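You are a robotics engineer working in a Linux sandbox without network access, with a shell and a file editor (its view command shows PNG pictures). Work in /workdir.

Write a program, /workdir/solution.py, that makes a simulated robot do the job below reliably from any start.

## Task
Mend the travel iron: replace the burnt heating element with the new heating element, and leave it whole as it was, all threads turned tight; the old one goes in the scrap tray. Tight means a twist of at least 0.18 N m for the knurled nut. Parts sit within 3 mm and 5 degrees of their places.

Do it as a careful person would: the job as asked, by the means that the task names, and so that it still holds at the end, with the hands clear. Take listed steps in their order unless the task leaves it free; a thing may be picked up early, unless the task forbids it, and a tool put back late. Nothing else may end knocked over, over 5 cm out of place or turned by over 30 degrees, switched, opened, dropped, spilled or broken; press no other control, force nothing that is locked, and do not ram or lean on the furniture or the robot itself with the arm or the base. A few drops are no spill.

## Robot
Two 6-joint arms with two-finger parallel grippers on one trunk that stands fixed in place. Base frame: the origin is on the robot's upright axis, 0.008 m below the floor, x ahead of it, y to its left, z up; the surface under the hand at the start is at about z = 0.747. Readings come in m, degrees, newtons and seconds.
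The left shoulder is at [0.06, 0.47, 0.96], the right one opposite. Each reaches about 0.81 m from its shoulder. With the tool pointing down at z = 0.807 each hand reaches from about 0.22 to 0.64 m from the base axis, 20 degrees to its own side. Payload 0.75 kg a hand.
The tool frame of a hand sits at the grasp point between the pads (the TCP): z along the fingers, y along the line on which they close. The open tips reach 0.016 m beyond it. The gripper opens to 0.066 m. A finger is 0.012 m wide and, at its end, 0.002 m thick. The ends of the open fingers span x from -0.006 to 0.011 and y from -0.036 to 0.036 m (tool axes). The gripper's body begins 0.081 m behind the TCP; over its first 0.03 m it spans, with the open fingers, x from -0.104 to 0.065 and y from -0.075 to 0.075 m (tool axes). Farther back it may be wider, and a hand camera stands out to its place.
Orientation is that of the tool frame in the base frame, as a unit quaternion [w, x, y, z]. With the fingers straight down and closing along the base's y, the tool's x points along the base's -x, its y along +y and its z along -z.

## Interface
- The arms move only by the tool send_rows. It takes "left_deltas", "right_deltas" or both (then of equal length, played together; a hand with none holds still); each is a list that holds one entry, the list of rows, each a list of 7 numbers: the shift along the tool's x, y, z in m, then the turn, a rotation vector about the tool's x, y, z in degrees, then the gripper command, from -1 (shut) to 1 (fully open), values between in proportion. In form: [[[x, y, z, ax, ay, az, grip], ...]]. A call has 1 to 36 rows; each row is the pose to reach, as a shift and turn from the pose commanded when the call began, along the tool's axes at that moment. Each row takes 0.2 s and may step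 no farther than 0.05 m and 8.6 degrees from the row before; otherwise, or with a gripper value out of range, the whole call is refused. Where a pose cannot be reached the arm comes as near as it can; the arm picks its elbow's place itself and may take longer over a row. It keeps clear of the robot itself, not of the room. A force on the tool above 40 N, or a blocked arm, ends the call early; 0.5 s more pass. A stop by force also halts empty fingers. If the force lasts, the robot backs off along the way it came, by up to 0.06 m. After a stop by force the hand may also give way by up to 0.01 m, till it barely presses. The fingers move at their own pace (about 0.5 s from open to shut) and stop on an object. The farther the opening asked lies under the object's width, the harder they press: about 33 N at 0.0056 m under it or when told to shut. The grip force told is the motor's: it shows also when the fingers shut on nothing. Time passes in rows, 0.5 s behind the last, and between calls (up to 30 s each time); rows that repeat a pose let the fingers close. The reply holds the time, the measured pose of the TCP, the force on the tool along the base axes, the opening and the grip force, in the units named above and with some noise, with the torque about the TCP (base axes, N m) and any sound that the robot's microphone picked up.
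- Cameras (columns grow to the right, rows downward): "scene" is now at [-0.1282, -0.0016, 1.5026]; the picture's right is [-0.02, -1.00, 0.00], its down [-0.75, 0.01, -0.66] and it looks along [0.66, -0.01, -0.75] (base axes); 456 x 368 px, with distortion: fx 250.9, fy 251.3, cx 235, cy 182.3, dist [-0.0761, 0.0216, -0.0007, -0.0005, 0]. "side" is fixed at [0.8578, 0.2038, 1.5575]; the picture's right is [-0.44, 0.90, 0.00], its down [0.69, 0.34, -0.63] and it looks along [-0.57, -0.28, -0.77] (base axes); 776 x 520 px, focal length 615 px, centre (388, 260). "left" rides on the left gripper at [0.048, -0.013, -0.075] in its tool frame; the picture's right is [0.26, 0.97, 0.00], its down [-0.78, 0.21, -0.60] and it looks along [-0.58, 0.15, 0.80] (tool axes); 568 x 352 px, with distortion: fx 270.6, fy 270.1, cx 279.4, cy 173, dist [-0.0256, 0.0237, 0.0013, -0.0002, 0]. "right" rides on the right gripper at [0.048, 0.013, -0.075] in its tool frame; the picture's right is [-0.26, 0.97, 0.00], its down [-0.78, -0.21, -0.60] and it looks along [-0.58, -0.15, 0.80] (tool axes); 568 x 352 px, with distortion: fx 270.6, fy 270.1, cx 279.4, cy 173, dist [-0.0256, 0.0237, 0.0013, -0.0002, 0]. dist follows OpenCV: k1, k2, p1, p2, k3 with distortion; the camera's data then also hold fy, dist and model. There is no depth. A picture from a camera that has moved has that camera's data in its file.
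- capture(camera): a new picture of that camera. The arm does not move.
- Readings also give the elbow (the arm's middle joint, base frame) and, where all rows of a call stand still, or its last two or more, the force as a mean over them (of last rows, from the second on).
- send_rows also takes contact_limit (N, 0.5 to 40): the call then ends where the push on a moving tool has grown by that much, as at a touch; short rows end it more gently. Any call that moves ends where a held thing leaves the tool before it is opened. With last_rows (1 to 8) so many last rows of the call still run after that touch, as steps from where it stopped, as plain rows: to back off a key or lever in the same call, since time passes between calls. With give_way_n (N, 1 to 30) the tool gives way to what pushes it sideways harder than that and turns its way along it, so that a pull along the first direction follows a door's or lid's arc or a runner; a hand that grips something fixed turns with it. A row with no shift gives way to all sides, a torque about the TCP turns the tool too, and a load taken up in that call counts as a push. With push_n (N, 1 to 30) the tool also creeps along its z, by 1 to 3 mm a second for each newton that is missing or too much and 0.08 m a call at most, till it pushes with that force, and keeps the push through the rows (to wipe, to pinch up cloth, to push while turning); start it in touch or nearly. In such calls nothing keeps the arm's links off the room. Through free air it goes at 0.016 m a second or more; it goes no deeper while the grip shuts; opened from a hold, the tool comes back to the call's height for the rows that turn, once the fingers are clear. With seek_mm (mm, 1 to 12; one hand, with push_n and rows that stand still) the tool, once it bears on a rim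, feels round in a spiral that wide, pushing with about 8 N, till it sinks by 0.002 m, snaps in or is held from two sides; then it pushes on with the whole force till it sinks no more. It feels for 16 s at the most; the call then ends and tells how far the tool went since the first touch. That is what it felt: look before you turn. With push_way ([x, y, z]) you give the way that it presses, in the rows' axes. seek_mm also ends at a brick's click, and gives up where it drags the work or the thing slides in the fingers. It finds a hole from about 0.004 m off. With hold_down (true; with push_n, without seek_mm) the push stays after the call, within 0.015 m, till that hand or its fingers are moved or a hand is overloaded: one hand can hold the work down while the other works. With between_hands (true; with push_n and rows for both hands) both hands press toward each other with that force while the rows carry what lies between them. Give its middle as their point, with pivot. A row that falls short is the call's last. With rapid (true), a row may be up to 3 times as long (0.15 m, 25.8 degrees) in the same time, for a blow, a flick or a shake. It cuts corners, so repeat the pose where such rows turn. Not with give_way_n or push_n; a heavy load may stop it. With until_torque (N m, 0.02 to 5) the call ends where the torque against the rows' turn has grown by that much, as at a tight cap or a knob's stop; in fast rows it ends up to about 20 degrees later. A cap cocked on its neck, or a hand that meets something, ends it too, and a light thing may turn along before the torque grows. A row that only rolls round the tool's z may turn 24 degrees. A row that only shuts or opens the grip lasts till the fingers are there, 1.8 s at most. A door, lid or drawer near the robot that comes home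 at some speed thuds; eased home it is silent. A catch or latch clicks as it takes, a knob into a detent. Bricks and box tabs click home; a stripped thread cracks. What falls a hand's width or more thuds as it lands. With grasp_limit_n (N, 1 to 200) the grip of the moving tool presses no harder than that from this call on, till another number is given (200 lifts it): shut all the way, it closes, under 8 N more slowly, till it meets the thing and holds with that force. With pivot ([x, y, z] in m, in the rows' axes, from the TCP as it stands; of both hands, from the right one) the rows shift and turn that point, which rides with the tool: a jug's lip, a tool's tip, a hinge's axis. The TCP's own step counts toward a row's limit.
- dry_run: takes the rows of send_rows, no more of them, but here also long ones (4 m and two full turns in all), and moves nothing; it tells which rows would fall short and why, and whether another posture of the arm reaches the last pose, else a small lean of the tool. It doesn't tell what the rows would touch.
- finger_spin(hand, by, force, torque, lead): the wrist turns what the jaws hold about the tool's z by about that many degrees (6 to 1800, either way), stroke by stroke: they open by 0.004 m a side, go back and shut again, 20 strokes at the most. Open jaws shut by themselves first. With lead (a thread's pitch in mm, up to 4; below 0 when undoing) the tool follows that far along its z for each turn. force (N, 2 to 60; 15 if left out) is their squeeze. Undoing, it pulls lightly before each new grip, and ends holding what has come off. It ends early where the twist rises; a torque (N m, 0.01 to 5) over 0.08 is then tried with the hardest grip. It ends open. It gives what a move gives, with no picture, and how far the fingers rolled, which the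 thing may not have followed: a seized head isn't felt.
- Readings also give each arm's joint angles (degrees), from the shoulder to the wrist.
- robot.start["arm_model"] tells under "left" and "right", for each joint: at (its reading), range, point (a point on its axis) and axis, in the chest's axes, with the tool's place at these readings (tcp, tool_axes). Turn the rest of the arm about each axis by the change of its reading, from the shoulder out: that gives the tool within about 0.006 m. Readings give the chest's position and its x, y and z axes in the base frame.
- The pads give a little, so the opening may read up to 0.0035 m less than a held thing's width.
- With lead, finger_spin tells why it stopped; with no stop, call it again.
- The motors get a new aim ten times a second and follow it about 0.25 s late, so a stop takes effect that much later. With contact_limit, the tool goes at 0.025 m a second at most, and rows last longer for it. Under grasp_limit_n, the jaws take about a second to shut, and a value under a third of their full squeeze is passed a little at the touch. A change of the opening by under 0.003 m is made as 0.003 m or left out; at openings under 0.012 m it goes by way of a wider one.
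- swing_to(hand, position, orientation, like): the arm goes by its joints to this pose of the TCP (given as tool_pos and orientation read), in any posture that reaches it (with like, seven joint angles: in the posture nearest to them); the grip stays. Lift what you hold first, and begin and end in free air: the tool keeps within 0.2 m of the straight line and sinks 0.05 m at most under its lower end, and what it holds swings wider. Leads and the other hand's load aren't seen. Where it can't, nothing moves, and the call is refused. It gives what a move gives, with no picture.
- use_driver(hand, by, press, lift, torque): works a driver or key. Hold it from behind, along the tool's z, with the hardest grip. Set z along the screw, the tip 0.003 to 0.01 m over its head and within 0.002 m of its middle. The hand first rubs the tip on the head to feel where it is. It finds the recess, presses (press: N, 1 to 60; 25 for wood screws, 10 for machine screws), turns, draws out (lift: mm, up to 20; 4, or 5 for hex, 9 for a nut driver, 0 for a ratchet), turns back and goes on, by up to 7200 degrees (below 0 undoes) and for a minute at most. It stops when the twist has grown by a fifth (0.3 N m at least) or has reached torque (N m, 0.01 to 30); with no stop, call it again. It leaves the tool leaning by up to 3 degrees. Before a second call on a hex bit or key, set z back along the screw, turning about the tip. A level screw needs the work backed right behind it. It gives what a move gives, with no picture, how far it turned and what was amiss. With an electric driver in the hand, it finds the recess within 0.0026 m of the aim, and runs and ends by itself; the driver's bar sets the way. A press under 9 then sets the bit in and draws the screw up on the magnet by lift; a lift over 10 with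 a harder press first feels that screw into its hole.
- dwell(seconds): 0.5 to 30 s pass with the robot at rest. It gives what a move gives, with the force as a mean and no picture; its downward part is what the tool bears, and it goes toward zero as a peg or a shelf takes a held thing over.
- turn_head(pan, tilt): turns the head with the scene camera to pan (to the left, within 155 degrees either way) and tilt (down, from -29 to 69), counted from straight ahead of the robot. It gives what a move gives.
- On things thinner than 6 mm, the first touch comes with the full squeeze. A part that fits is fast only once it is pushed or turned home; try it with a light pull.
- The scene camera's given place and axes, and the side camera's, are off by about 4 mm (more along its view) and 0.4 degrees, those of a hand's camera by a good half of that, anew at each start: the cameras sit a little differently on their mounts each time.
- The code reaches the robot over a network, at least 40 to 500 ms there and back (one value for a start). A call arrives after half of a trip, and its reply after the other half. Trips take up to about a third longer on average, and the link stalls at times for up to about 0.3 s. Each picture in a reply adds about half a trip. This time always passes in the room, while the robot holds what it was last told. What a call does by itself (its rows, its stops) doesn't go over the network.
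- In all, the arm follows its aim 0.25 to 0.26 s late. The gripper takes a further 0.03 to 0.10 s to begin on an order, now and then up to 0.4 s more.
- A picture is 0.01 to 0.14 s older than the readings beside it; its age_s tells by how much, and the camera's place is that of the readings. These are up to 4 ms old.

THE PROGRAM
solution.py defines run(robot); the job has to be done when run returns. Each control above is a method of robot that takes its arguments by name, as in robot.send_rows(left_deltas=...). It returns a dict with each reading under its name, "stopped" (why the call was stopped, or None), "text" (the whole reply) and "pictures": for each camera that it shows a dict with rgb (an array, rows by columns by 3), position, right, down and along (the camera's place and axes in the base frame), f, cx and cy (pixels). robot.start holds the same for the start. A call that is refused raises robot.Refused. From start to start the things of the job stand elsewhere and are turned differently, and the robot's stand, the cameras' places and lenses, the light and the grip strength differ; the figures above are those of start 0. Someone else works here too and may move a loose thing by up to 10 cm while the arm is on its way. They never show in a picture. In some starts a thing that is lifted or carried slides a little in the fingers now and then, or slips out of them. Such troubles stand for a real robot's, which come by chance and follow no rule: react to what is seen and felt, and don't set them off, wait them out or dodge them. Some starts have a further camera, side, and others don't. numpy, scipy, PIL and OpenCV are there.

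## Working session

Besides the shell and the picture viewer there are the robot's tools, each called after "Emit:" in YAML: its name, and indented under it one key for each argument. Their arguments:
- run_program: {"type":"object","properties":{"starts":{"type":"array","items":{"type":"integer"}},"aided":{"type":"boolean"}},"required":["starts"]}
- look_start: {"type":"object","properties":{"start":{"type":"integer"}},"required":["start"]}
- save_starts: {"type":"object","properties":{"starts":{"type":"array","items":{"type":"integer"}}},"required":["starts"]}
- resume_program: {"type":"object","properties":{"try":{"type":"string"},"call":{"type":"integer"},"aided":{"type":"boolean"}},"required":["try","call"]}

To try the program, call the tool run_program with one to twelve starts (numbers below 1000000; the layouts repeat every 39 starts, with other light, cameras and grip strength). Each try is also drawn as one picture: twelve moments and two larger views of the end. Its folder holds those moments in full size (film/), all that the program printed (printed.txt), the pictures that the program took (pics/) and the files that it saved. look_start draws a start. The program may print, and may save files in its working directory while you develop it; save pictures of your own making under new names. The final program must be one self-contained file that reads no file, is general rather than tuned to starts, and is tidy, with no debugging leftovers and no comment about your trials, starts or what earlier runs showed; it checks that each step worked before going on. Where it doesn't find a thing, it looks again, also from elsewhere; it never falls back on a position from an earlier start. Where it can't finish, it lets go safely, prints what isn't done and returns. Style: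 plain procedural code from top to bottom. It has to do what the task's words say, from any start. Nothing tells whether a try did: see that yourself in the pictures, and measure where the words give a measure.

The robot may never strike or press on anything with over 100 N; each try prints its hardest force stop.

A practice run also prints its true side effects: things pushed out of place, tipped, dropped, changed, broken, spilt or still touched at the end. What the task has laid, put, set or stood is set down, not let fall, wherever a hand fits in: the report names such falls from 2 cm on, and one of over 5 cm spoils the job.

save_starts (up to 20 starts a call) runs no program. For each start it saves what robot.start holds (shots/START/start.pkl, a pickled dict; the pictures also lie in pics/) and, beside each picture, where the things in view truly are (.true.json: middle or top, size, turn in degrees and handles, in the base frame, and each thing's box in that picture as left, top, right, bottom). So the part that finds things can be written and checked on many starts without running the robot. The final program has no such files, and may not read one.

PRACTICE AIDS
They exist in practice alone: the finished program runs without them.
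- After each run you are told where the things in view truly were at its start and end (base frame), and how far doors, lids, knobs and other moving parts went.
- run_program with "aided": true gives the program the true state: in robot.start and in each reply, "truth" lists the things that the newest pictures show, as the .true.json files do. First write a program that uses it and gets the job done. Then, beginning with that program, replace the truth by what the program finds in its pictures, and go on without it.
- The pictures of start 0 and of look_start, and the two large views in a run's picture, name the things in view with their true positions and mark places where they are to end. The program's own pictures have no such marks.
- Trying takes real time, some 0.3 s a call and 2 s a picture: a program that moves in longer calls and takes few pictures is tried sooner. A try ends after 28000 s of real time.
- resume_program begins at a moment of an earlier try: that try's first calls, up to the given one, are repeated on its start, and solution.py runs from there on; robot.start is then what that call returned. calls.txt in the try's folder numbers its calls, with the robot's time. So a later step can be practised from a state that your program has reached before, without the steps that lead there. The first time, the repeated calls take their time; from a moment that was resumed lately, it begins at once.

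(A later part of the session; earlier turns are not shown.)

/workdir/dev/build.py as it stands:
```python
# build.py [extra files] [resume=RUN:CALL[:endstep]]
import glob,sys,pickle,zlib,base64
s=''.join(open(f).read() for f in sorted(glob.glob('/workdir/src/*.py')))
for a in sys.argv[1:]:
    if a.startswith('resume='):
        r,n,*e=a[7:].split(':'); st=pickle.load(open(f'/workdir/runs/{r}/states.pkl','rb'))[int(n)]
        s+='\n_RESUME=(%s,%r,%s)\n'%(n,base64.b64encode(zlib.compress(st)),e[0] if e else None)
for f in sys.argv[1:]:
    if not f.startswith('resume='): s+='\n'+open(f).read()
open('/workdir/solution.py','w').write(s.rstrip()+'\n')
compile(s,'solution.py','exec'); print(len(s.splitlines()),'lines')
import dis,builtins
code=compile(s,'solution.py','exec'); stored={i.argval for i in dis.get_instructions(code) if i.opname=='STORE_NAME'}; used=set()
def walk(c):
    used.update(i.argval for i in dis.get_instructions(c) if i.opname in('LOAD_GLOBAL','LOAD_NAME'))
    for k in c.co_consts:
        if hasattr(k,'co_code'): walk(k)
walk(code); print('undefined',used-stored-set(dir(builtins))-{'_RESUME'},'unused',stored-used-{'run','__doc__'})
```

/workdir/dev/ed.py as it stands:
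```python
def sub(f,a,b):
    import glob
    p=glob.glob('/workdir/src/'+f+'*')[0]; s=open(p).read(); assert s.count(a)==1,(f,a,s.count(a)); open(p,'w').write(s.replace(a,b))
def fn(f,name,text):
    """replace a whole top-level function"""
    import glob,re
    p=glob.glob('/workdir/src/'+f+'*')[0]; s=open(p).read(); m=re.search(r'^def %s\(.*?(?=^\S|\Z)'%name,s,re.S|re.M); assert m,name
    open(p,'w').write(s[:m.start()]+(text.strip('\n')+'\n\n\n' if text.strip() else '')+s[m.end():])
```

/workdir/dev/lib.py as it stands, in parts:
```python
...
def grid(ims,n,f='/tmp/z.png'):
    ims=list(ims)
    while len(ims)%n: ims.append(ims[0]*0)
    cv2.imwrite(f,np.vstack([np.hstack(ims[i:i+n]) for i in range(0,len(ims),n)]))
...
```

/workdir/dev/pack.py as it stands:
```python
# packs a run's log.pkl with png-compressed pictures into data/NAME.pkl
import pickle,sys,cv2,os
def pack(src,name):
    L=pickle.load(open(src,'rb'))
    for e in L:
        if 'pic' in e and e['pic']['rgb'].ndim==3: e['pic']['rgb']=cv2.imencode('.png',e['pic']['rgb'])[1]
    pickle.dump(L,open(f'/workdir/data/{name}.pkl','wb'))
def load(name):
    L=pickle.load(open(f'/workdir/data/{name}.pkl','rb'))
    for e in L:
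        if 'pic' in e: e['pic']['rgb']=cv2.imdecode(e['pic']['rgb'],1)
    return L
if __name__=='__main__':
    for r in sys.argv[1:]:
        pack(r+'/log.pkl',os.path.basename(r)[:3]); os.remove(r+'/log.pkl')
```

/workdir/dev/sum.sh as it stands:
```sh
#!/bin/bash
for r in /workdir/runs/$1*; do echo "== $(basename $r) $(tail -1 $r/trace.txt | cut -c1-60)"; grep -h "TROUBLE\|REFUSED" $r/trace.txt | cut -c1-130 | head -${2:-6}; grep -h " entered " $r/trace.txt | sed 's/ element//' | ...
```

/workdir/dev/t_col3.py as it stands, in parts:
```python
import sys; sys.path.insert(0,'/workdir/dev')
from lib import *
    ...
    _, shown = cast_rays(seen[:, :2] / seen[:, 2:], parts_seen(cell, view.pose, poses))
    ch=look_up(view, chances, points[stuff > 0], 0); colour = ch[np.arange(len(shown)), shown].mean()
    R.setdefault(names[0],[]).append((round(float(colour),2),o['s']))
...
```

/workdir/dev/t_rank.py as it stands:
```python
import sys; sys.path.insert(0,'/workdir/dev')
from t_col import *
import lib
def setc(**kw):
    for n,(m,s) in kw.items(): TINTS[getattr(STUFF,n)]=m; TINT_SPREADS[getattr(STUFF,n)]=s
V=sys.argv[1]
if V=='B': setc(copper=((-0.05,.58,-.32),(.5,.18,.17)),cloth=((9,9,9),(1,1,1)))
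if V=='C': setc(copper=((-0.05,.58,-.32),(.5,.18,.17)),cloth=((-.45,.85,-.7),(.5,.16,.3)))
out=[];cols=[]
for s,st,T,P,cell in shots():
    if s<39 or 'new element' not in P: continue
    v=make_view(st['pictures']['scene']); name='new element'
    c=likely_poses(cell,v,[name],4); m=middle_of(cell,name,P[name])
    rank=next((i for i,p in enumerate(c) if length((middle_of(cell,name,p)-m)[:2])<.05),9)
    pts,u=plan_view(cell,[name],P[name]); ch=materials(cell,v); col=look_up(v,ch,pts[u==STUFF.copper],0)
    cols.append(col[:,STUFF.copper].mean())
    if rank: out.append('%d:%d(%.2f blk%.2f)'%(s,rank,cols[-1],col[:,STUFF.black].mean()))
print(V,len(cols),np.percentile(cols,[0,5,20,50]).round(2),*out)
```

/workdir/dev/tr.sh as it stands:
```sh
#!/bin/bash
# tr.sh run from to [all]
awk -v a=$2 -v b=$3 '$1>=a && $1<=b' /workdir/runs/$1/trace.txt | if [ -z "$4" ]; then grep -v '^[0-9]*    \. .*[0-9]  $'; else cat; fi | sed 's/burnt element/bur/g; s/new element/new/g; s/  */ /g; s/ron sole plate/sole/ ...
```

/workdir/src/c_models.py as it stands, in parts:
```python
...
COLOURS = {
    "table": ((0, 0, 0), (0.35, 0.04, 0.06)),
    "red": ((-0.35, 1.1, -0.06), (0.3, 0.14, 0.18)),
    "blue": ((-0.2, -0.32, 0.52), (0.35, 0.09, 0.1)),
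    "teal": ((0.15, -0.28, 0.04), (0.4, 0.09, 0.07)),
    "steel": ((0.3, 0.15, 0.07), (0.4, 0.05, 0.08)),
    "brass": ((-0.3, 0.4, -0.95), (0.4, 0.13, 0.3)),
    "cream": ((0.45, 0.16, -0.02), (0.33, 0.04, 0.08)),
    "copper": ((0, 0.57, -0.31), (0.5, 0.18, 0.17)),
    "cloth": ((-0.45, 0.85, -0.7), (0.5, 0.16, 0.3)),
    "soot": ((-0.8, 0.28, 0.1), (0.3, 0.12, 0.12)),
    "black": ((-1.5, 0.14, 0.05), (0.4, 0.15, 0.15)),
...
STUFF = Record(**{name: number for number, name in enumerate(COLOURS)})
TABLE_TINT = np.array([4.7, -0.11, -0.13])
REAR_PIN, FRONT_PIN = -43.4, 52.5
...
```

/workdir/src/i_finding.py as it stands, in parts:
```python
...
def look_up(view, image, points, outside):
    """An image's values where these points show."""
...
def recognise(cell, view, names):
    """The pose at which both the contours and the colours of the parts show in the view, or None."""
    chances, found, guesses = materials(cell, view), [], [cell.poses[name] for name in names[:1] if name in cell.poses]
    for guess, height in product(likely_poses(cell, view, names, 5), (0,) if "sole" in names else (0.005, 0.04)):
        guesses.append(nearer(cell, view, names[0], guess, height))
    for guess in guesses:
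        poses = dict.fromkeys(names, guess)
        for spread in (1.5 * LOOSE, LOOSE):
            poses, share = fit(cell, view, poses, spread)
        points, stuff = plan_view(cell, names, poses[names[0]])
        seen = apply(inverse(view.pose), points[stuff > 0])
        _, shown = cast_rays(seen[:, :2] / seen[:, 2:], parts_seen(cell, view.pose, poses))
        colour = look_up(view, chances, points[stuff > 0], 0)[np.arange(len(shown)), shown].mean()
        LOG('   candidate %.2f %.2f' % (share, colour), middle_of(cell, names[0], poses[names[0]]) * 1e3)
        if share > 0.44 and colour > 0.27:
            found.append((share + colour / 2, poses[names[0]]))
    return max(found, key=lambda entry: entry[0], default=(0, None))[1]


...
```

```bash
cd /workdir && cat > /tmp/e.py <<'E'
import sys; sys.path.insert(0,'/workdir/dev')
from ed import *
sub('c','((0.45, 0.16, -0.02), (0.33, 0.04, 0.08))','((0.4, 0.145, -0.02), (0.33, 0.045, 0.07))')
sub('c','((-0.8, 0.28, 0.1), (0.3, 0.12, 0.12))','((-0.95, 0.27, 0.04), (0.3, 0.1, 0.1))')
sub('c','((0, 0.57, -0.31), (0.5, 0.18, 0.17))','((-0.05, 0.55, -0.33), (0.5, 0.17, 0.19))')
sub('c','''TABLE_TINT =''','''ALIKE = np.array([[any({a, b} <= kin for kin in ({a}, {"copper", "brass", "cloth"}, {"cream", "steel"}, {"soot", "black"}))
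                   for a in COLOURS] for b in COLOURS])
TABLE_TINT =''')
sub('i','''        colour = look_up(view, chances, points[stuff > 0], 0)[np.arange(len(shown)), shown].mean()
''','''        colours = look_up(view, chances, points[stuff > 0], 0)
        colour = (colours @ ALIKE if share > 0.58 else colours)[np.arange(len(shown)), shown].mean()
''')
sub('i','''    """The pose at which both the contours and the colours of the parts show in the view, or None."""''','''    """The pose at which both the contours and the colours of the parts show in the view, or None.

    Where the contours are very clear, the colours need only be alike.
    """''')
E
python3 /tmp/e.py; sed -i 's/colour = ch\[np/colour = (ch@ALIKE if f["score"]>.58 else ch)[np/; s/,o\[.s.\]))$/,o["s"]+"(%.2f)"%f["score"]))/' dev/t_col3.py; python3 dev/t_col3.py | head -8 & python3 dev/t_rank.py A; wait; python3 - <<'E'
import sys; sys.path.insert(0,'/workdir/dev')
from lib import *
ims=[]
for o in pickle.load(open('data/col2.pkl','rb')):
    if (o['s'],list(o['f']['poses'])[0]) in (('33','handle'),('17','nut')): ims.append(cv2.imdecode(o['pic']['rgb'],1)[:,:,::-1])
grid(ims,2)
E
```

```text
new element 54 785(0.50):0.29 783(0.68):0.39 23(0.70):0.5 30(0.59):0.52 37(0.65):0.57 22(0.55):0.63 6(0.68):0.67 med 0.86
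new as burnt 54 5(0.67):-0.05 783(0.68):-0.05 786(0.67):-0.05 21(0.72):-0.04 23(0.70):-0.04 9(0.73):-0.04 14(0.70):-0.03 med -0.02
sole 54 11(0.56):0.64 10(0.55):0.67 15(0.56):0.68 34(0.60):0.68 30(0.60):0.7 29(0.61):0.72 32(0.64):0.72 med 0.82
handle 54 33(0.82):0.09 13(0.84):0.67 6(0.81):0.68 15(0.81):0.69 29(0.83):0.69 791(0.81):0.69 9(0.82):0.7 med 0.78
nut 54 29(0.58):0.26 17(0.65):0.37 22(0.59):0.4 782(0.55):0.53 9(0.58):0.56 784(0.66):0.59 24(0.68):0.61 med 0.875
hood 54 2(0.82):0.47 29(0.80):0.51 13(0.83):0.53 37(0.80):0.53 8(0.83):0.53 9(0.82):0.53 35(0.78):0.55 med 0.6
burnt element 53 6(0.54):0.39 9(0.56):0.41 14(0.53):0.44 19(0.55):0.44 787(0.56):0.44 28(0.52):0.46 786(0.54):0.47 med 0.58
burnt as new 53 22(0.61):-0.08 35(0.57):-0.06 34(0.58):-0.05 19(0.55):-0.04 26(0.60):-0.04 36(0.57):-0.04 791(0.61):-0.04 med -0.02
A 63 [0.21 0.25 0.4  0.55]
```

View /tmp/z.png

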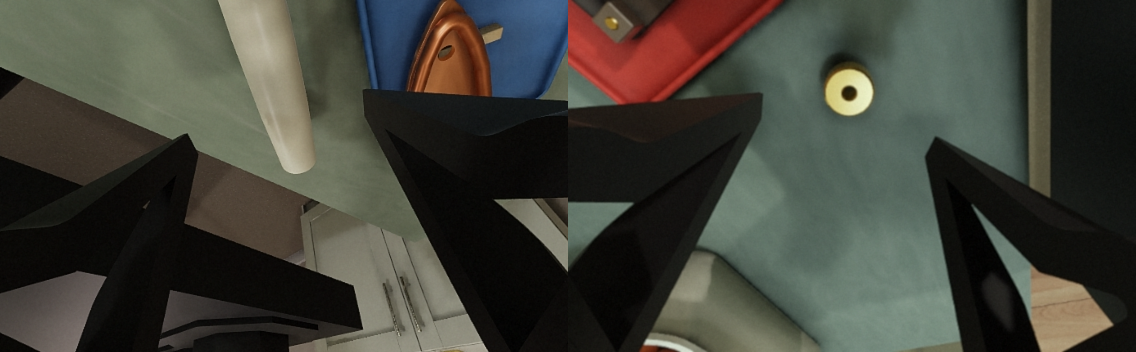

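```bash
cd /workdir && python3 dev/build.py dev/trace.py; df -h /workdir | tail -1
```

```text
1746 lines
undefined set() unused set()
/dev/vda        252G  5.7G   76G   7% /
```

Emit:
run_program:
  starts: [797,798,799,800,801,802,803,804,805,818]
  aided: true

```text
start 797: the program ran to its end; ended at 1366 s after 661 calls; force stops 0; side effects: none; picture: runs/043_start797/film.png
truly, at the start (base frame, m): travel iron sole plate middle [0.331, 0.058, 0.773], turned -77.0 degrees; new heating element middle [0.376, -0.245, 0.764], turned -40.0 degrees; travel iron hood middle [0.331, 0.058, 0.773], turned -77.0 degrees; knurled nut middle [0.327, 0.075, 0.795], turned 12.0 degrees; travel iron handle middle [0.328, 0.071, 0.819], turned -77.0 degrees; scrap top [0.336, 0.315, 0.75], turned -81.0 degrees; spares tray middle [0.345, -0.219, 0.751], turned -94.0 degrees; scrap tray middle [0.336, 0.315, 0.751], turned -81.0 degrees
truly, at the end (base frame, m): travel iron sole plate middle [0.328, 0.062, 0.773], turned -75.0 degrees; new heating element middle [0.326, 0.066, 0.763], turned -75.0 degrees; travel iron hood middle [0.327, 0.061, 0.773], turned -75.0 degrees; knurled nut middle [0.323, 0.078, 0.793], turned 77.0 degrees; travel iron handle middle [0.325, 0.074, 0.819], turned -75.0 degrees; burnt heating element middle [0.335, 0.311, 0.757], turned -82.0 degrees; scrap top [0.336, 0.315, 0.75], turned -81.0 degrees; small orange t-shirt middle [0.559, 0.652, 0.779], its own corners (two of the hem, then the upper outer ends) [[0.476, 0.639, 0.751], [0.544, 0.655, 0.75], [0.601, 0.546, 0.749], [0.504, 0.727, 0.749]], the middle of its top edge [0.635, 0.623, 0.753], 20% lying open; scrap tray middle [0.336, 0.315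, 0.751], turned -81.0 degrees; ironing tub middle [0.643, 0.637, 0.782], turned -92.0 degrees
While fitting the new element: stopped in row 8 (right hand): the held thing left the tool; the commanded pose is now the measured one
While fitting the new element: stopped in row 1 (right hand): the held thing left the tool; the commanded pose is now the measured one
The nut is tight: 0.40 N m at the wrist.
The iron is mended.

start 798: the program ran to its end; ended at 2449 s after 1223 calls; force stops 0; side effects: none; picture: runs/043_start798/film.png
truly, at the start (base frame, m): travel iron sole plate middle [0.464, -0.083, 0.761], turned -56.0 degrees; new heating element middle [0.378, -0.352, 0.753], turned 27.0 degrees; travel iron hood middle [0.464, -0.083, 0.762], turned -56.0 degrees; knurled nut middle [0.455, -0.069, 0.781], turned -56.0 degrees; travel iron handle middle [0.457, -0.073, 0.806], turned -56.0 degrees; scrap top [0.424, 0.195, 0.74], turned -71.0 degrees; scrap tray middle [0.424, 0.195, 0.74], turned -71.0 degrees; spares tray middle [0.328, -0.365, 0.74], turned -100.0 degrees
truly, at the end (base frame, m): travel iron sole plate middle [0.49, -0.066, 0.761], turned -53.0 degrees; new heating element middle [0.487, -0.062, 0.752], turned -54.0 degrees; travel iron hood middle [0.49, -0.066, 0.762], turned -53.0 degrees; knurled nut middle [0.48, -0.052, 0.781], turned 39.0 degrees; travel iron handle middle [0.482, -0.056, 0.806], turned -53.0 degrees; burnt heating element middle [0.422, 0.193, 0.746], turned -71.0 degrees; scrap top [0.422, 0.194, 0.74], turned -71.0 degrees; spares tray middle [0.326, -0.364, 0.74], turned -100.0 degrees
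While undoing the nut: the nut doesn't come off
While undoing the nut: the nut doesn't come off
While lifting the hood off: the hood is not where it was
The nut is tight: 0.32 N m at the wrist.
The iron is mended.

start 799: the program ran to its end; ended at 1230 s after 607 calls; force stops 0; side effects: none; picture: runs/043_start799/film.png
truly, at the start (base frame, m): travel iron sole plate middle [0.491, 0.133, 0.768], turned -122.0 degrees; new heating element middle [0.492, -0.246, 0.761], turned -23.0 degrees; travel iron hood middle [0.491, 0.133, 0.769], turned -122.0 degrees; knurled nut middle [0.5, 0.147, 0.789], turned 109.0 degrees; travel iron handle middle [0.497, 0.143, 0.811], turned -122.0 degrees; scrap top [0.378, 0.38, 0.748], turned -65.0 degrees; spares tray middle [0.449, -0.189, 0.749], turned -100.0 degrees; scrap tray middle [0.378, 0.38, 0.749], turned -65.0 degrees
truly, at the end (base frame, m): travel iron sole plate middle [0.486, 0.135, 0.768], turned -124.0 degrees; new heating element middle [0.488, 0.138, 0.759], turned -124.0 degrees; travel iron hood middle [0.486, 0.136, 0.769], turned -124.0 degrees; knurled nut middle [0.495, 0.148, 0.787], turned -92.0 degrees; travel iron handle middle [0.492, 0.145, 0.811], turned -124.0 degrees; burnt heating element middle [0.375, 0.376, 0.755], turned -65.0 degrees; scrap top [0.376, 0.379, 0.748], turned -65.0 degrees; scrap tray middle [0.376, 0.379, 0.749], turned -65.0 degrees; small orange t-shirt middle [0.553, 0.701, 0.777], its own corners (two of the hem, then the upper outer ends) [[0.473, 0.677, 0.748], [0.539, 0.702, 0.747], [0.609, 0.601, 0.747], [0.489, 0.768, 0.747]], the middle of its top edge [0.632, 0.682, 0.751], 20% lying open; ironing tub middle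 [0.638, 0.697, 0.78], turned -84.0 degrees
While lifting the hood off: stopped in row 10 (left hand): the held thing left the tool; the commanded pose is now the measured one
The nut is tight: 0.38 N m at the wrist.
The iron is mended.

start 800: the program ran to its end; ended at 1564 s after 700 calls; force stops 0; side effects: none; picture: runs/043_start800/film.png
truly, at the start (base frame, m): travel iron sole plate middle [0.366, 0.23, 0.763], turned -49.0 degrees; new heating element middle [0.55, -0.119, 0.754], turned -34.0 degrees; travel iron hood middle [0.366, 0.23, 0.764], turned -49.0 degrees; knurled nut middle [0.355, 0.243, 0.784], turned -49.0 degrees; travel iron handle middle [0.358, 0.24, 0.812], turned -49.0 degrees; scrap top [0.265, 0.488, 0.739], turned -51.0 degrees; spares tray middle [0.512, -0.058, 0.74], turned -52.0 degrees; scrap tray middle [0.265, 0.488, 0.739], turned -51.0 degrees
truly, at the end (base frame, m): travel iron sole plate middle [0.364, 0.235, 0.763], turned -48.0 degrees; new heating element middle [0.36, 0.239, 0.753], turned -47.0 degrees; travel iron hood middle [0.364, 0.234, 0.764], turned -48.0 degrees; knurled nut middle [0.352, 0.248, 0.784], turned -16.0 degrees; travel iron handle middle [0.355, 0.245, 0.812], turned -47.0 degrees; burnt heating element middle [0.266, 0.485, 0.746], turned -51.0 degrees; scrap top [0.265, 0.488, 0.739], turned -51.0 degrees; scrap tray middle [0.265, 0.488, 0.739], turned -51.0 degrees; small orange t-shirt middle [0.417, 0.828, 0.769], its own corners (two of the hem, then the upper outer ends) [[0.341, 0.792, 0.74], [0.401, 0.828, 0.739], [0.487, 0.739, 0.738], [0.342, 0.885, 0.738]], the middle of its top edge [0.498, 0.822, 0.742], 20% lying open; ironing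 tub middle [0.501, 0.838, 0.776], turned -75.0 degrees
While fitting the new element: stopped in row 7 (left hand): the held thing left the tool; the commanded pose is now the measured one
The nut is tight: 0.50 N m at the wrist.
The iron is mended.

start 801: the program ran to its end; ended at 1226 s after 627 calls; force stops 0; side effects: none; picture: runs/043_start801/film.png
truly, at the start (base frame, m): travel iron sole plate middle [0.424, 0.055, 0.761], turned -113.0 degrees; new heating element middle [0.365, -0.273, 0.752], turned 1.0 degrees; travel iron hood middle [0.424, 0.055, 0.762], turned -113.0 degrees; knurled nut middle [0.431, 0.072, 0.783], turned -113.0 degrees; travel iron handle middle [0.43, 0.067, 0.81], turned -113.0 degrees; scrap top [0.419, 0.359, 0.737], turned -123.0 degrees; scrap tray middle [0.419, 0.359, 0.737], turned -123.0 degrees; spares tray middle [0.377, -0.239, 0.738], turned -67.0 degrees; small orange t-shirt middle [0.619, 0.599, 0.766], its own corners (two of the hem, then the upper outer ends) [[0.535, 0.596, 0.738], [0.605, 0.605, 0.736], [0.649, 0.49, 0.736], [0.572, 0.68, 0.736]], the middle of its top edge [0.691, 0.562, 0.74], 20% lying open; ironing tub middle [0.701, 0.576, 0.774], turned -98.0 degrees
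truly, at the end (base frame, m): travel iron sole plate middle [0.419, 0.052, 0.761], turned -112.0 degrees; new heating element middle [0.422, 0.057, 0.751], turned -112.0 degrees; travel iron hood middle [0.419, 0.052, 0.762], turned -112.0 degrees; knurled nut middle [0.426, 0.069, 0.782], turned -164.0 degrees; travel iron handle middle [0.424, 0.065, 0.81], turned -112.0 degrees; burnt heating element middle [0.419, 0.361, 0.744], turned 57.0 degrees; scrap top [0.419, 0.359, 0.737], turned -123.0 degrees; scrap tray middle [0.419, 0.359, 0.737], turned -123.0 degrees; small orange t-shirt middle [0.619, 0.599, 0.766], its own corners (two of the hem, then the upper outer ends) [[0.535, 0.596, 0.738], [0.605, 0.605, 0.736], [0.649, 0.49, 0.736], [0.572, 0.68, 0.736]], the middle of its top edge [0.691, 0.562, 0.74], 20% lying open
The nut is tight: 0.38 N m at the wrist.
The iron is mended.

start 802: the program ran to its end; ended at 1339 s after 637 calls; force stops 0; side effects: none; picture: runs/043_start802/film.png
truly, at the start (base frame, m): travel iron sole plate middle [0.351, -0.052, 0.772], turned -174.0 degrees; new heating element middle [0.315, -0.264, 0.764], turned 165.0 degrees; travel iron hood middle [0.351, -0.052, 0.772], turned -174.0 degrees; knurled nut middle [0.367, -0.05, 0.791], turned -148.0 degrees; travel iron handle middle [0.362, -0.051, 0.815], turned -174.0 degrees; scrap top [0.439, 0.119, 0.751], turned -111.0 degrees; spares tray middle [0.344, -0.31, 0.751], turned -92.0 degrees; scrap tray middle [0.439, 0.119, 0.751], turned -111.0 degrees
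truly, at the end (base frame, m): travel iron sole plate middle [0.347, -0.062, 0.772], turned -171.0 degrees; new heating element middle [0.351, -0.061, 0.762], turned -171.0 degrees; travel iron hood middle [0.347, -0.062, 0.772], turned -171.0 degrees; knurled nut middle [0.362, -0.06, 0.79], turned 125.0 degrees; travel iron handle middle [0.358, -0.06, 0.815], turned -171.0 degrees; burnt heating element middle [0.438, 0.119, 0.757], turned -111.0 degrees; scrap top [0.439, 0.119, 0.751], turned -111.0 degrees; spares tray middle [0.344, -0.31, 0.751], turned -92.0 degrees
The nut is tight: 0.43 N m at the wrist.
The iron is mended.

start 803: the program ran to its end; ended at 1282 s after 679 calls; force stops 0; side effects: none; picture: runs/043_start803/film.png
truly, at the start (base frame, m): travel iron sole plate middle [0.45, 0.025, 0.764], turned -96.0 degrees; new heating element middle [0.329, -0.198, 0.756], turned 22.0 degrees; travel iron hood middle [0.45, 0.025, 0.764], turned -96.0 degrees; knurled nut middle [0.452, 0.041, 0.783], turned -96.0 degrees; travel iron handle middle [0.451, 0.037, 0.807], turned -96.0 degrees; scrap top [0.459, 0.258, 0.743], turned -115.0 degrees; spares tray middle [0.335, -0.293, 0.744], turned -128.0 degrees; scrap tray middle [0.459, 0.258, 0.743], turned -115.0 degrees
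truly, at the end (base frame, m): travel iron sole plate middle [0.449, 0.026, 0.764], turned -97.0 degrees; new heating element middle [0.449, 0.031, 0.754], turned -97.0 degrees; travel iron hood middle [0.448, 0.026, 0.764], turned -98.0 degrees; knurled nut middle [0.451, 0.042, 0.783], turned 142.0 degrees; travel iron handle middle [0.45, 0.038, 0.807], turned -97.0 degrees; burnt heating element middle [0.458, 0.257, 0.749], turned -115.0 degrees; scrap top [0.461, 0.257, 0.743], turned -115.0 degrees; spares tray middle [0.335, -0.293, 0.744], turned -128.0 degrees; small orange t-shirt middle [0.669, 0.567, 0.772], its own corners (two of the hem, then the upper outer ends) [[0.585, 0.565, 0.743], [0.655, 0.573, 0.742], [0.698, 0.457, 0.741], [0.624, 0.649, 0.741]], the middle of its top edge [0.741, 0.529, 0.745], 20% lying open
The nut is tight: 0.38 N m at the wrist.
The iron is mended.

start 804: the program ran to its end; ended at 1439 s after 618 calls; force stops 0; side effects: none; picture: runs/043_start804/film.png
truly, at the start (base frame, m): travel iron sole plate middle [0.329, 0.071, 0.767], turned -131.0 degrees; new heating element middle [0.334, -0.177, 0.76], turned -30.0 degrees; travel iron hood middle [0.329, 0.071, 0.768], turned -131.0 degrees; knurled nut middle [0.34, 0.083, 0.789], turned -9.0 degrees; travel iron handle middle [0.337, 0.08, 0.813], turned -131.0 degrees; scrap top [0.341, 0.351, 0.745], turned -82.0 degrees; scrap tray middle [0.341, 0.351, 0.746], turned -82.0 degrees; spares tray middle [0.358, -0.229, 0.747], turned -102.0 degrees
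truly, at the end (base frame, m): travel iron sole plate middle [0.326, 0.078, 0.767], turned -133.0 degrees; new heating element middle [0.329, 0.082, 0.758], turned -133.0 degrees; travel iron hood middle [0.326, 0.077, 0.768], turned -133.0 degrees; knurled nut middle [0.337, 0.09, 0.787], turned 157.0 degrees; travel iron handle middle [0.334, 0.087, 0.813], turned -133.0 degrees; burnt heating element middle [0.339, 0.347, 0.752], turned -82.0 degrees; scrap top [0.341, 0.351, 0.745], turned -82.0 degrees; scrap tray middle [0.341, 0.351, 0.746], turned -82.0 degrees; small orange t-shirt middle [0.605, 0.622, 0.774], its own corners (two of the hem, then the upper outer ends) [[0.522, 0.612, 0.746], [0.591, 0.626, 0.745], [0.644, 0.515, 0.744], [0.552, 0.699, 0.744]], the middle of its top edge [0.68, 0.591, 0.748], 20% lying open
The nut is tight: 0.40 N m at the wrist.
The iron is mended.

start 805: the program ran to its end; ended at 1410 s after 632 calls; force stops 0; side effects: none; picture: runs/043_start805/film.png
truly, at the start (base frame, m): travel iron sole plate middle [0.403, -0.117, 0.773], turned -77.0 degrees; new heating element middle [0.353, -0.448, 0.764], turned 38.0 degrees; travel iron hood middle [0.403, -0.117, 0.773], turned -77.0 degrees; knurled nut middle [0.399, -0.1, 0.793], turned -77.0 degrees; travel iron handle middle [0.401, -0.105, 0.82], turned -77.0 degrees; scrap top [0.345, 0.221, 0.75], turned -120.0 degrees; scrap tray middle [0.345, 0.221, 0.75], turned -120.0 degrees; spares tray middle [0.309, -0.405, 0.751], turned -90.0 degrees
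truly, at the end (base frame, m): travel iron sole plate middle [0.405, -0.116, 0.773], turned -77.0 degrees; new heating element middle [0.405, -0.111, 0.763], turned -77.0 degrees; travel iron hood middle [0.406, -0.116, 0.773], turned -77.0 degrees; knurled nut middle [0.401, -0.099, 0.793], turned -160.0 degrees; travel iron handle middle [0.403, -0.104, 0.82], turned -77.0 degrees; burnt heating element middle [0.345, 0.219, 0.757], turned -119.0 degrees; scrap top [0.345, 0.221, 0.75], turned -120.0 degrees; spares tray middle [0.307, -0.403, 0.751], turned -90.0 degrees; small orange t-shirt middle [0.589, 0.478, 0.78], its own corners (two of the hem, then the upper outer ends) [[0.505, 0.472, 0.751], [0.575, 0.483, 0.75], [0.622, 0.369, 0.749], [0.541, 0.558, 0.749]], the middle of its top edge [0.662, 0.442, 0.753], 20% lying open
The nut is tight: 0.42 N m at the wrist.
The iron is mended.

start 818: the program ran to its end; ended at 1322 s after 597 calls; force stops 0; side effects: none; picture: runs/043_start818/film.png
truly, at the start (base frame, m): travel iron sole plate middle [0.324, 0.049, 0.767], turned -129.0 degrees; new heating element middle [0.26, -0.185, 0.756], turned -101.0 degrees; travel iron hood middle [0.324, 0.049, 0.768], turned -129.0 degrees; knurled nut middle [0.335, 0.063, 0.789], turned 85.0 degrees; travel iron handle middle [0.332, 0.059, 0.816], turned -129.0 degrees; scrap top [0.472, 0.273, 0.743], turned -91.0 degrees; spares tray middle [0.317, -0.243, 0.745], turned -101.0 degrees; scrap tray middle [0.472, 0.273, 0.744], turned -91.0 degrees
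truly, at the end (base frame, m): travel iron sole plate middle [0.325, 0.053, 0.767], turned -129.0 degrees; new heating element middle [0.329, 0.058, 0.757], turned -129.0 degrees; travel iron hood middle [0.325, 0.054, 0.768], turned -129.0 degrees; knurled nut middle [0.337, 0.067, 0.788], turned -171.0 degrees; travel iron handle middle [0.334, 0.064, 0.816], turned -129.0 degrees; burnt heating element middle [0.467, 0.273, 0.75], turned -91.0 degrees; scrap top [0.472, 0.273, 0.743], turned -91.0 degrees; spares tray middle [0.317, -0.243, 0.745], turned -101.0 degrees; scrap tray middle [0.472, 0.273, 0.744], turned -91.0 degrees; small orange t-shirt middle [0.678, 0.575, 0.772], its own corners (two of the hem, then the upper outer ends) [[0.594, 0.579, 0.744], [0.664, 0.582, 0.743], [0.7, 0.464, 0.742], [0.638, 0.66, 0.742]], the middle of its top edge [0.747, 0.533, 0.746], 20% lying open
While fitting the new element: the right arm can't get to [ 0.3 -0.2  0.8]
The nut is tight: 0.36 N m at the wrist.
The iron is mended.
```

```bash
cd /workdir && bash dev/sum.sh 043 0 | paste - - | cut -c1-150; grep -h "pull \|clear\|on pins\|TROUBLE\|true .*nut\|HEARD" runs/043_start798/trace.txt | sed 's/  */ /g; s/knurled //' | awk '{ if($2=="on") printf "\n%s h%.1f",$1,$5; else if($2=="pull") printf " pull%.1f",$4; else if($2=="true") printf " [%s %s %s %s %s]",$4,$5,$6,$7,$8; else printf " %s",substr($0,1,60)}' | head -48 | cut -c1-130
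```

```text
== 043_start797 661 END wall 1543 cpu 91 pics 85	new0 hood0 nut0 handle0 
== 043_start798 1223 END wall 2920 cpu 129 pics 122	new0 hood0 hood1 hood2 hood3 hood4 hood5 hood6 hood7 nut0 handle0 
== 043_start799 607 END wall 1356 cpu 82 pics 81	new0 hood0 nut0 handle0 
== 043_start800 700 END wall 1661 cpu 86 pics 83	new0 hood0 nut0 handle0 
== 043_start801 627 END wall 1453 cpu 82 pics 78	new0 hood0 nut0 handle0 
== 043_start802 637 END wall 1508 cpu 79 pics 80	new0 hood0 nut0 handle0 
== 043_start803 679 END wall 1548 cpu 83 pics 82	new0 hood0 hood1 nut0 nut1 nut2 handle0 
== 043_start804 618 END wall 1583 cpu 79 pics 73	new0 hood0 nut0 handle0 
== 043_start805 632 END wall 1580 cpu 80 pics 80	new0 hood0 nut0 handle0 
== 043_start818 597 END wall 1478 cpu 85 pics 78	new0 hood0 nut0 handle0 
 114 . send_ r t280 [461.4 -81.7 831.7] q5 100.3 F [-0.1, -0.
139 h0.5 [[0.456, -0.069, 0.782] -117.0 0]
150 h0.9 [[0.457, -0.069, 0.782] 172.0 0]
161 h1.4 [[0.457, -0.069, 0.783] 112.0 0]
172 h2.0 [[0.458, -0.069, 0.784] 51.0 0]
186 h2.7 [[0.458, -0.068, 0.785] -10.0 0]
197 h3.3 [[0.459, -0.067, 0.786] -70.0 0]
208 h3.9 [[0.459, -0.067, 0.786] -144.0 1]
220 h4.3 [[0.46, -0.066, 0.786] 156.0 0]
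231 h4.1 [[0.461, -0.066, 0.786] 81.0 0]
242 h4.1 [[0.46, -0.066, 0.786] 21.0 0]
255 h4.5 [[0.461, -0.066, 0.786] -39.0 0]
266 h4.4 [[0.461, -0.065, 0.786] -99.0 0]
277 h4.2 [[0.462, -0.064, 0.786] -159.0 0]
288 h4.6 [[0.463, -0.065, 0.786] 141.0 0]
300 h4.1 [[0.463, -0.064, 0.786] 81.0 0]
311 h4.2 [[0.463, -0.064, 0.786] 21.0 0]
322 h4.2 [[0.463, -0.063, 0.786] -41.0 0]
333 h4.1 [[0.463, -0.063, 0.786] -100.0 0] 343 TROUBLE the nut doesn't come off
354 h4.3 [[0.464, -0.063, 0.786] -162.0 0]
365 h4.4 [[0.464, -0.063, 0.786] 125.0 0]
376 h4.4 [[0.465, -0.063, 0.786] 64.0 0]
387 h4.2 [[0.465, -0.063, 0.786] 5.0 0]
402 h4.3 [[0.466, -0.063, 0.786] -55.0 0]
417 h4.5 [[0.466, -0.062, 0.786] -113.0 0]
431 h4.2 [[0.468, -0.062, 0.786] 170.0 0]
442 h4.1 [[0.469, -0.061, 0.786] 109.0 0]
461 h4.6 [[0.47, -0.061, 0.786] 36.0 0]
478 h4.4 [[0.469, -0.061, 0.786] -24.0 0]
493 h4.6 [[0.47, -0.06, 0.786] -83.0 0]
504 h4.2 [[0.47, -0.06, 0.786] -144.0 0]
515 h4.4 [[0.471, -0.06, 0.786] 159.0 0]
526 h4.2 [[0.472, -0.06, 0.786] 99.0 0]
539 h4.1 [[0.472, -0.059, 0.786] 37.0 0]
550 h4.0 [[0.472, -0.059, 0.786] -22.0 0]
566 h4.4 [[0.474, -0.058, 0.786] -85.0 0]
577 h4.5 [[0.475, -0.058, 0.786] -144.0 0] 586 TROUBLE the nut doesn't come off
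597 h4.1 [[0.476, -0.057, 0.786] 154.0 0]
615 h4.7 [[0.477, -0.057, 0.786] 79.0 0]
626 h4.4 [[0.478, -0.057, 0.786] 18.0 0]
637 h4.2 [[0.479, -0.057, 0.786] -54.0 0]
648 h4.8 [[0.48, -0.056, 0.786] -114.0 1]
662 h4.9 [[0.481, -0.057, 0.786] -175.0 0] pull12.6 674 clear 28.78368594747238 693 TROUBLE the hood is not where it was
843 h0.0
984 h-0.2 [[0.477, -0.05, 0.798] 102.0 0] [[0.476, -0.05, 0.786] 102.0 0]
1034 h5.3 [[0.479, -0.049, 0.785] 163.0 0]
1042 h4.9 [[0.479, -0.049, 0.784] -128.0 0]
1057 h4.3 [[0.478, -0.051, 0.784] 5.0 0]
```

```bash
cd /workdir && n=$(grep TROUBLE runs/043_start818/trace.txt | cut -d' ' -f1); bash dev/tr.sh 043_start818 $((n-5)) $((n+22)) all | awk '!s[$1 $2]++' | cut -c1-130
```

```text
310 . r t739 [ 259.9 -200.7 810.7] q5 -21.7 F [1.3, 1.2, 3.4] Mz -0.08 op65.8 0.1 
311 . r t740 [ 259.9 -200.6 810.5] q5 -21.7 F [1.5, 1.5, 3.1] Mz -0.04 op65.8 0.0 
312 . swing r t741 [ 259.8 -200.9 808.5] q5 -21.7 F [0.2, 1.8, 3.8] Mz -0.06 op65.8 0.0 
313 fit 44 new 0.59 [ -2.5 -2.1 7.4 -6.4 -22.5 -0.6] tilt26.4 ERR [-1.1 4.5 -4.9] 1 t24
314 . r t745 [ 259.7 -182.5 792.9] q5 5.1 F [-2.6, -5.8, 3.6] Mz -0.09 op65.8 0.0 
315 . r t747 [ 259.7 -182.5 792.9] q5 5.1 F [-2.1, -5.3, 3.4] Mz -0.1 op65.8 0.2 
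315 TROUBLE the right arm can't get to [ 0.3 -0.2 0.8]
315 recover 
315 STEP 7 put_on new
315 take_hold right new 
316 . swing r t750 [ 259.7 -182.4 792.9] q5 5.1 F [0.5, -5.1, -0.7] Mz 0.11 op65.8 0.0 
317 . r t755 [ 278.2 -198.3 827.2] q5 -21.8 F [0.8, 1.7, 2.7] Mz -0.08 op65.8 0.0 
318 . swing r t756 [ 278.1 -198.6 827. ] q5 -21.8 F [0.3, 0.8, 4.4] Mz -0.07 op65.8 0.1 
319 fit 45 new 0.63 [-0.6 0.9 -1.7 0.7 1.5 0. ] tilt25.1 ERR [-1.8 5.3 -6.7] 1 t24
320 . r t758 [ 284.2 -172.9 807.3] q5 -23.9 F [-4.2, -6.1, 0.9] Mz 0.09 op29.7 0.1 
321 . r t760 [ 284.8 -171.9 795.6] q5 -23.8 F [1.3, 1.3, 2.9] Mz -0.01 op29.7 0.1 
322 . r t762 [ 284.3 -173.4 794.7] q5 -23.2 F [1.9, 1.6, 3.4] Mz -0.05 op29.7 0.1 
322 home_in miss [-0.4 0.4 -0.2 0.1 0. 0.2] trim [-0.6 -0.8 -0.9 -0.2 -0. -0.1] q [ 53.8 20.5 118.4 -2.6 37.1 -23.2]
323 . r t764 [ 284.4 -173.2 791.4] q5 -23.1 F [1.5, 0.3, 3.7] Mz -0.08 op29.7 0.1 
324 . r t765 [ 284.7 -172.8 787.8] q5 -23.0 F [1.0, 1.5, 3.9] Mz -0.06 op29.7 0.0 
325 . r t766 [ 284.5 -172.9 784.3] q5 -23.0 F [1.4, 1.5, 3.8] Mz -0.07 op29.7 0.0 
326 . r t768 [ 284.5 -172.6 779.4] q5 -22.9 F [1.2, 1.2, 3.2] Mz -0.02 op29.7 0.0 
327 . r t769 [ 284.2 -173.1 775.3] q5 -22.8 F [1.2, 0.7, 3.8] Mz -0.05 op29.7 0.2 
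328 . r t771 [ 283.7 -173. 774.8] q5 -22.6 F [1.8, 2.2, 2.0] Mz -0.09 op7.6 33.1 
328 lift right new
329 . r t773 [ 282.7 -174.6 803.1] q5 -23.0 F [0.6, -0.5, -9.4] Mz 0.06 op7.6 32.6 
330 fit 46 new 0.48 [-1.7 -0.2 -0.4 0. -0.1 2.1] tilt3.8 ERR [-4.4 2. 2.2] 1 t5
330 set_down right 
331 . r t777 [434.6 -57.2 778.2] q5 11.0 F [-10.0, -11.7, 1.0] Mz 0.08 op7.6 33.2 
332 . swing r t778 [435.2 -57.2 778.8] q5 11.0 F [-9.4, -11.6, 0.0] Mz 0.04 op7.6 33.4 
333 fit 47 new 0.64 [-0.1 -0.1 0.1 0. 0. 0.1] tilt0.2 ERR [-5. 4.4 1. ] 1 t7
334 . r t781 [435.2 -57.6 760.6] q5 11.4 F [-6.0, -5.7, 5.1] Mz -0.01 op7.6 32.9 
335 . r t782 [435.8 -55.9 759.7] q5 11.4 F [-10.4, -11.1, 9.7] Mz 0.01 op7.6 33.2 
336 . r t784 [437.5 -57.1 759.3] q5 11.4 F [-9.2, -11.1, 8.4] Mz 0.05 op27.4 0.1 
337 . r t786 [435.3 -56.5 818.1] q5 11.6 F [3.5, 3.1, -5.8] Mz -0.01 op27.6 0.1 
```

```bash
cd /workdir && for r in runs/037* runs/041* runs/043*; do echo -n "${r#*start} $(grep calib $r/trace.txt | tail -1 | awk '{print $4}') "; sed -n '/STEP 4/,/STEP 5/p' $r/trace.txt | grep "on pins\|pull " | awk '{if($2=="on") printf "%.1f ",$5; else printf "P%.0f ",$4}' | cut -c1-80; done; grep -A3 "touched\|entered hood" runs/043_start798/trace.txt | awk '$1>845 && $1<984' | grep "entered\|true" | sed 's/  */ /g' | awk '!s[$1 $2]++' | cut -c1-100;  bash dev/tr.sh 043_start798 845 984 | grep "fit .*\(hood\|sole\)" | awk '!s[$1 $4]++' | cut -c1-110
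```

```text
34 0.9307 1.1 1.4 2.3 3.0 3.5 4.2 4.7 P8 
38 1.0572 0.8 1.4 2.1 2.8 3.7 4.5 5.4 P8 
780 0.9552 0.7 0.9 1.3 1.9 2.4 3.6 4.6 P10 
781 1.0710 0.5 0.9 1.5 2.3 3.3 4.3 5.0 P-0 5.6 P1 6.4 P7 
782 0.9786 0.4 1.3 1.9 2.7 3.5 4.1 4.8 P6 
783 0.9410 2.1 2.7 3.4 4.9 P4 
784 0.9964 0.7 1.1 1.9 2.9 3.7 4.4 5.2 P8 
785 0.9763 1.9 2.5 2.9 3.5 4.1 4.2 4.5 4.5 4.6 P8 
786 1.0818 0.0 0.7 1.6 2.5 3.4 4.2 5.1 P6 
787 0.9410 1.2 2.1 2.7 3.6 4.2 5.0 P0 5.6 P5 
38 1.0570 0.7 1.4 1.9 2.9 3.7 4.8 5.6 6.2 P8 
783 0.9409 1.9 2.8 3.6 4.2 4.9 5.7 6.7 P10 
787 0.9409 788 0.9543 1.6 2.2 3.3 4.2 5.1 5.8 6.0 P9 
789 1.0618 0.9 1.3 2.0 2.9 3.8 4.8 5.6 6.4 P0 7.4 P11 
790 0.9495 1.1 1.2 1.7 2.4 3.2 3.9 4.7 4.9 5.1 P8 
791 0.9633 0.4 0.9 1.6 2.4 2.9 4.0 4.8 5.9 6.5 P6 
793 1.0723 0.5 1.0 1.6 2.6 3.5 4.2 5.1 5.9 7.0 P9 
794 0.9655 1.3 2.3 2.9 3.6 4.1 4.7 4.7 4.7 P6 
796 0.9941 0.7 1.5 2.3 3.2 4.0 4.8 5.7 5.9 P8 
797 1.0004 1.8 2.5 3.5 4.3 5.1 6.0 6.9 P7 
798 0.9722 0.5 0.9 1.4 2.0 2.7 3.3 3.9 4.3 4.1 4.1 4.5 4.4 4.2 4.6 4.1 4.2 4.2 4.1 4.3 4.4 
799 0.9260 1.3 2.0 3.0 3.5 4.1 4.8 5.4 6.0 P10 
800 1.0534 0.7 1.0 1.8 3.0 3.7 4.5 5.4 6.4 6.8 P9 
801 1.0682 0.4 0.9 1.6 2.5 3.5 4.2 5.0 5.3 5.4 P7 
802 0.9307 0.6 0.8 1.8 2.3 3.1 3.7 4.3 5.2 5.2 5.5 P5 
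803 0.9467 0.2 0.8 1.7 2.7 3.3 4.0 4.9 5.5 5.6 P10 
804 0.9943 1.6 2.3 3.0 3.8 4.3 4.7 4.7 4.9 P8 
805 1.0133 0.3 0.9 1.4 2.2 3.0 3.6 4.3 4.6 4.5 4.7 4.8 P10 
818 1.0559 1.0 1.6 2.1 3.0 3.8 4.7 5.6 6.0 P7 
875 entered hood 0 28.2 [ 1.3 0.2 26.1 -0.1 -0.4 -0.2]
875 true avel iron hood [0.487, -0.062, 0.787] -52.0 0 [0.771, 0.804]
885 entered hood 1 28.2 [ 1.3 2. 28.7 -0.2 -0.8 0.3]
885 true avel iron hood [0.489, -0.061, 0.79] -51.0 1 [0.772, 0.808]
898 entered hood 2 28.2 [ 0.8 -1.7 28.1 0. -0.6 -0.2]
898 true avel iron hood [0.486, -0.063, 0.789] -52.0 1 [0.772, 0.807]
917 entered hood 3 28.2 [ 5.6 0.5 28.9 -0.1 -0.9 0.2]
917 true avel iron hood [0.49, -0.065, 0.79] -51.0 1 [0.772, 0.808]
936 entered hood 4 28.2 [ 1.5 1.3 28.2 0.1 -0.7 0. ]
936 true avel iron hood [0.488, -0.062, 0.79] -52.0 1 [0.772, 0.807]
945 entered hood 5 28.2 [ 5.5 -2.5 28.7 0.2 -0.8 -0.1]
945 true avel iron hood [0.487, -0.067, 0.79] -52.0 1 [0.773, 0.808]
964 entered hood 6 28.2 [ 3.8 3.2 28.7 0. -1. 0.1]
964 true avel iron hood [0.491, -0.062, 0.79] -51.0 1 [0.772, 0.808]
975 entered hood 7 28.2 [-2.7 -0.5 22.4 -0. -0.3 0.3]
975 true avel iron hood [0.484, -0.06, 0.784] -51.0 0 [0.767, 0.801]
846 fit 91 sole+new 0.68 [ 0.2 -0.1 -0.1 -0. -0. 0. ] tilt0.1 ERR [4.9 2.8 1. ] 1 t0
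851 fit 92 hood 0.69 [ 0. -1.3 1.1 -0.5 0. 0.3] tilt0.7 ERR [ 0.5 1. -0.6] 2 t0
860 fit 93 hood 0.69 [ 0. -0.3 -0.1 0.1 0.5 -0.8] tilt0.8 ERR [ 1.6 -0.4 0.2] 1 t0
865 fit 94 hood 0.72 [-0.1 0.2 0. -0. 0.2 0.1] tilt1.0 ERR [4.7 3.7 1.6] 1 t1
879 fit 95 hood 0.73 [-0.1 0.1 -0. 0.1 0.2 0. ] tilt0.7 ERR [4.5 3.8 0.9] 1 t1
889 fit 96 hood 0.72 [-0. 0. 0. -0. 0.1 0. ] tilt0.1 ERR [4.6 3. 1.6] 1 t0
902 fit 97 hood 0.72 [-0. 0. 0. 0. 0.1 -0. ] tilt0.5 ERR [4.4 3.8 1. ] 1 t1
921 fit 98 hood 0.73 [-0. 0. 0. -0. 0.1 0. ] tilt0.7 ERR [4.3 3.8 1.4] 1 t1
940 fit 99 hood 0.73 [ 0. 0. 0. -0.1 0. 0. ] tilt0.4 ERR [4.7 3.9 1.4] 1 t1
949 fit 100 hood 0.73 [-0. -0. -0. 0.1 0.1 -0.1] tilt0.9 ERR [3.9 3.1 1.1] 1 t1
968 fit 101 hood 0.74 [-0. 0. 0. 0. 0.1 0. ] tilt0.8 ERR [4.4 3.6 1.2] 0 t1
984 fit 102 sole+new+hood 0.69 [ 1.6 -2.2 -0.2 -0. -0. 0.1] tilt0.1 ERR [5.5 1.6 0.8] 1 t0
984 fit 102 hood 0.75 [ 0.1 -0.1 -0.2 -0. 0. 0. ] tilt0.1 ERR [5.6 2.5 0. ] 1 t0
```

```bash
cd /workdir && cat runs/03[4-7]*/trace.txt runs/04[1-3]*/trace.txt | grep " entered " | sed 's/ element//; s/\[/ /' | awk '{printf "%s %.0f\n",$3,$5-$8}' | sort -k1,1 -k2n | uniq -c | awk '{if($2!=p) printf "\n%s: ",$2; p=$2; printf "%s(x%s) ",$3,$1}'; echo; bash dev/tr.sh 043_start798 871 877 all | grep "\. r" | cut -c1-110;  bash dev/tr.sh 043_start798 971 980 all | grep "\. r" | cut -c1-110;  grep "entered" runs/041_start783/trace.txt runs/043_start803/trace.txt -h | cut -c1-80
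```

```text
handle: -1(x1) -0(x2) 0(x1) 1(x1) 7(x1) 8(x1) 9(x2) 10(x6) 11(x10) 12(x18) 13(x3) 14(x2) 
hood: -1(x3) -0(x4) 0(x4) 2(x6) 6(x1) 7(x9) 8(x10) 9(x7) 10(x7) 11(x3) 12(x2) 14(x2) 15(x1) 16(x1) 
new: -2(x1) -1(x1) 1(x1) 5(x1) 6(x1) 7(x8) 8(x10) 9(x9) 10(x3) 11(x4) 12(x1) 13(x1) 14(x2) 15(x1) 16(x2) 17(x1) 18(x1) 19(x1) 
nut: -1(x1) 1(x1) 2(x3) 7(x8) 8(x8) 9(x11) 10(x14) 11(x2) 
365 entered new element 0 42.3 [-1.2 -0.1 34.  -0.4 -0.1  0.3]
403 entered hood 0 27.3 [ 1.   0.2 25.7  0.1 -0.4 -0.4]
412 entered hood 1 27.3 [ 3.8  2.3 28.   0.2 -0.7  0.2]
422 entered hood 2 27.3 [ 0.5 -0.7 25.7  0.1 -0.4 -0. ]
434 entered hood 3 27.3 [ 5.3  0.7 28.3  0.3 -0.7  0. ]
445 entered hood 4 27.3 [-1.7  0.3 19.6 -0.2  0.1 -0.1]
484 entered nut 0 14.1 [-0.6  0.9  7.3 -0.1  0.2  0.1]
815 entered handle 0 12.7 [-3.1 -0.1  1.4 -0.1  0.7 -0.1]
366 entered new element 0 42.6 [-0.1  0.  35.4 -0.1 -0.1  0.2]
401 entered hood 0 27.5 [ 1.4  1.8 27.5  0.4 -0.4  0.1]
410 entered hood 1 27.5 [-1.7 -1.6 17.5 -0.3  0.4 -0.2]
445 entered nut 0 14.2 [ 1.   1.5 11.9  0.4 -0.4  0.1]
458 entered nut 1 14.2 [ 1.8  2.3 11.7  0.2 -0.3 -0.2]
473 entered nut 2 14.2 [-3.3 -1.9  2.9 -0.2  0.3  0.2]
666 entered handle 0 12.8 [-1.4 -0.9  1.4 -0.3  0.2 -0.2]
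```

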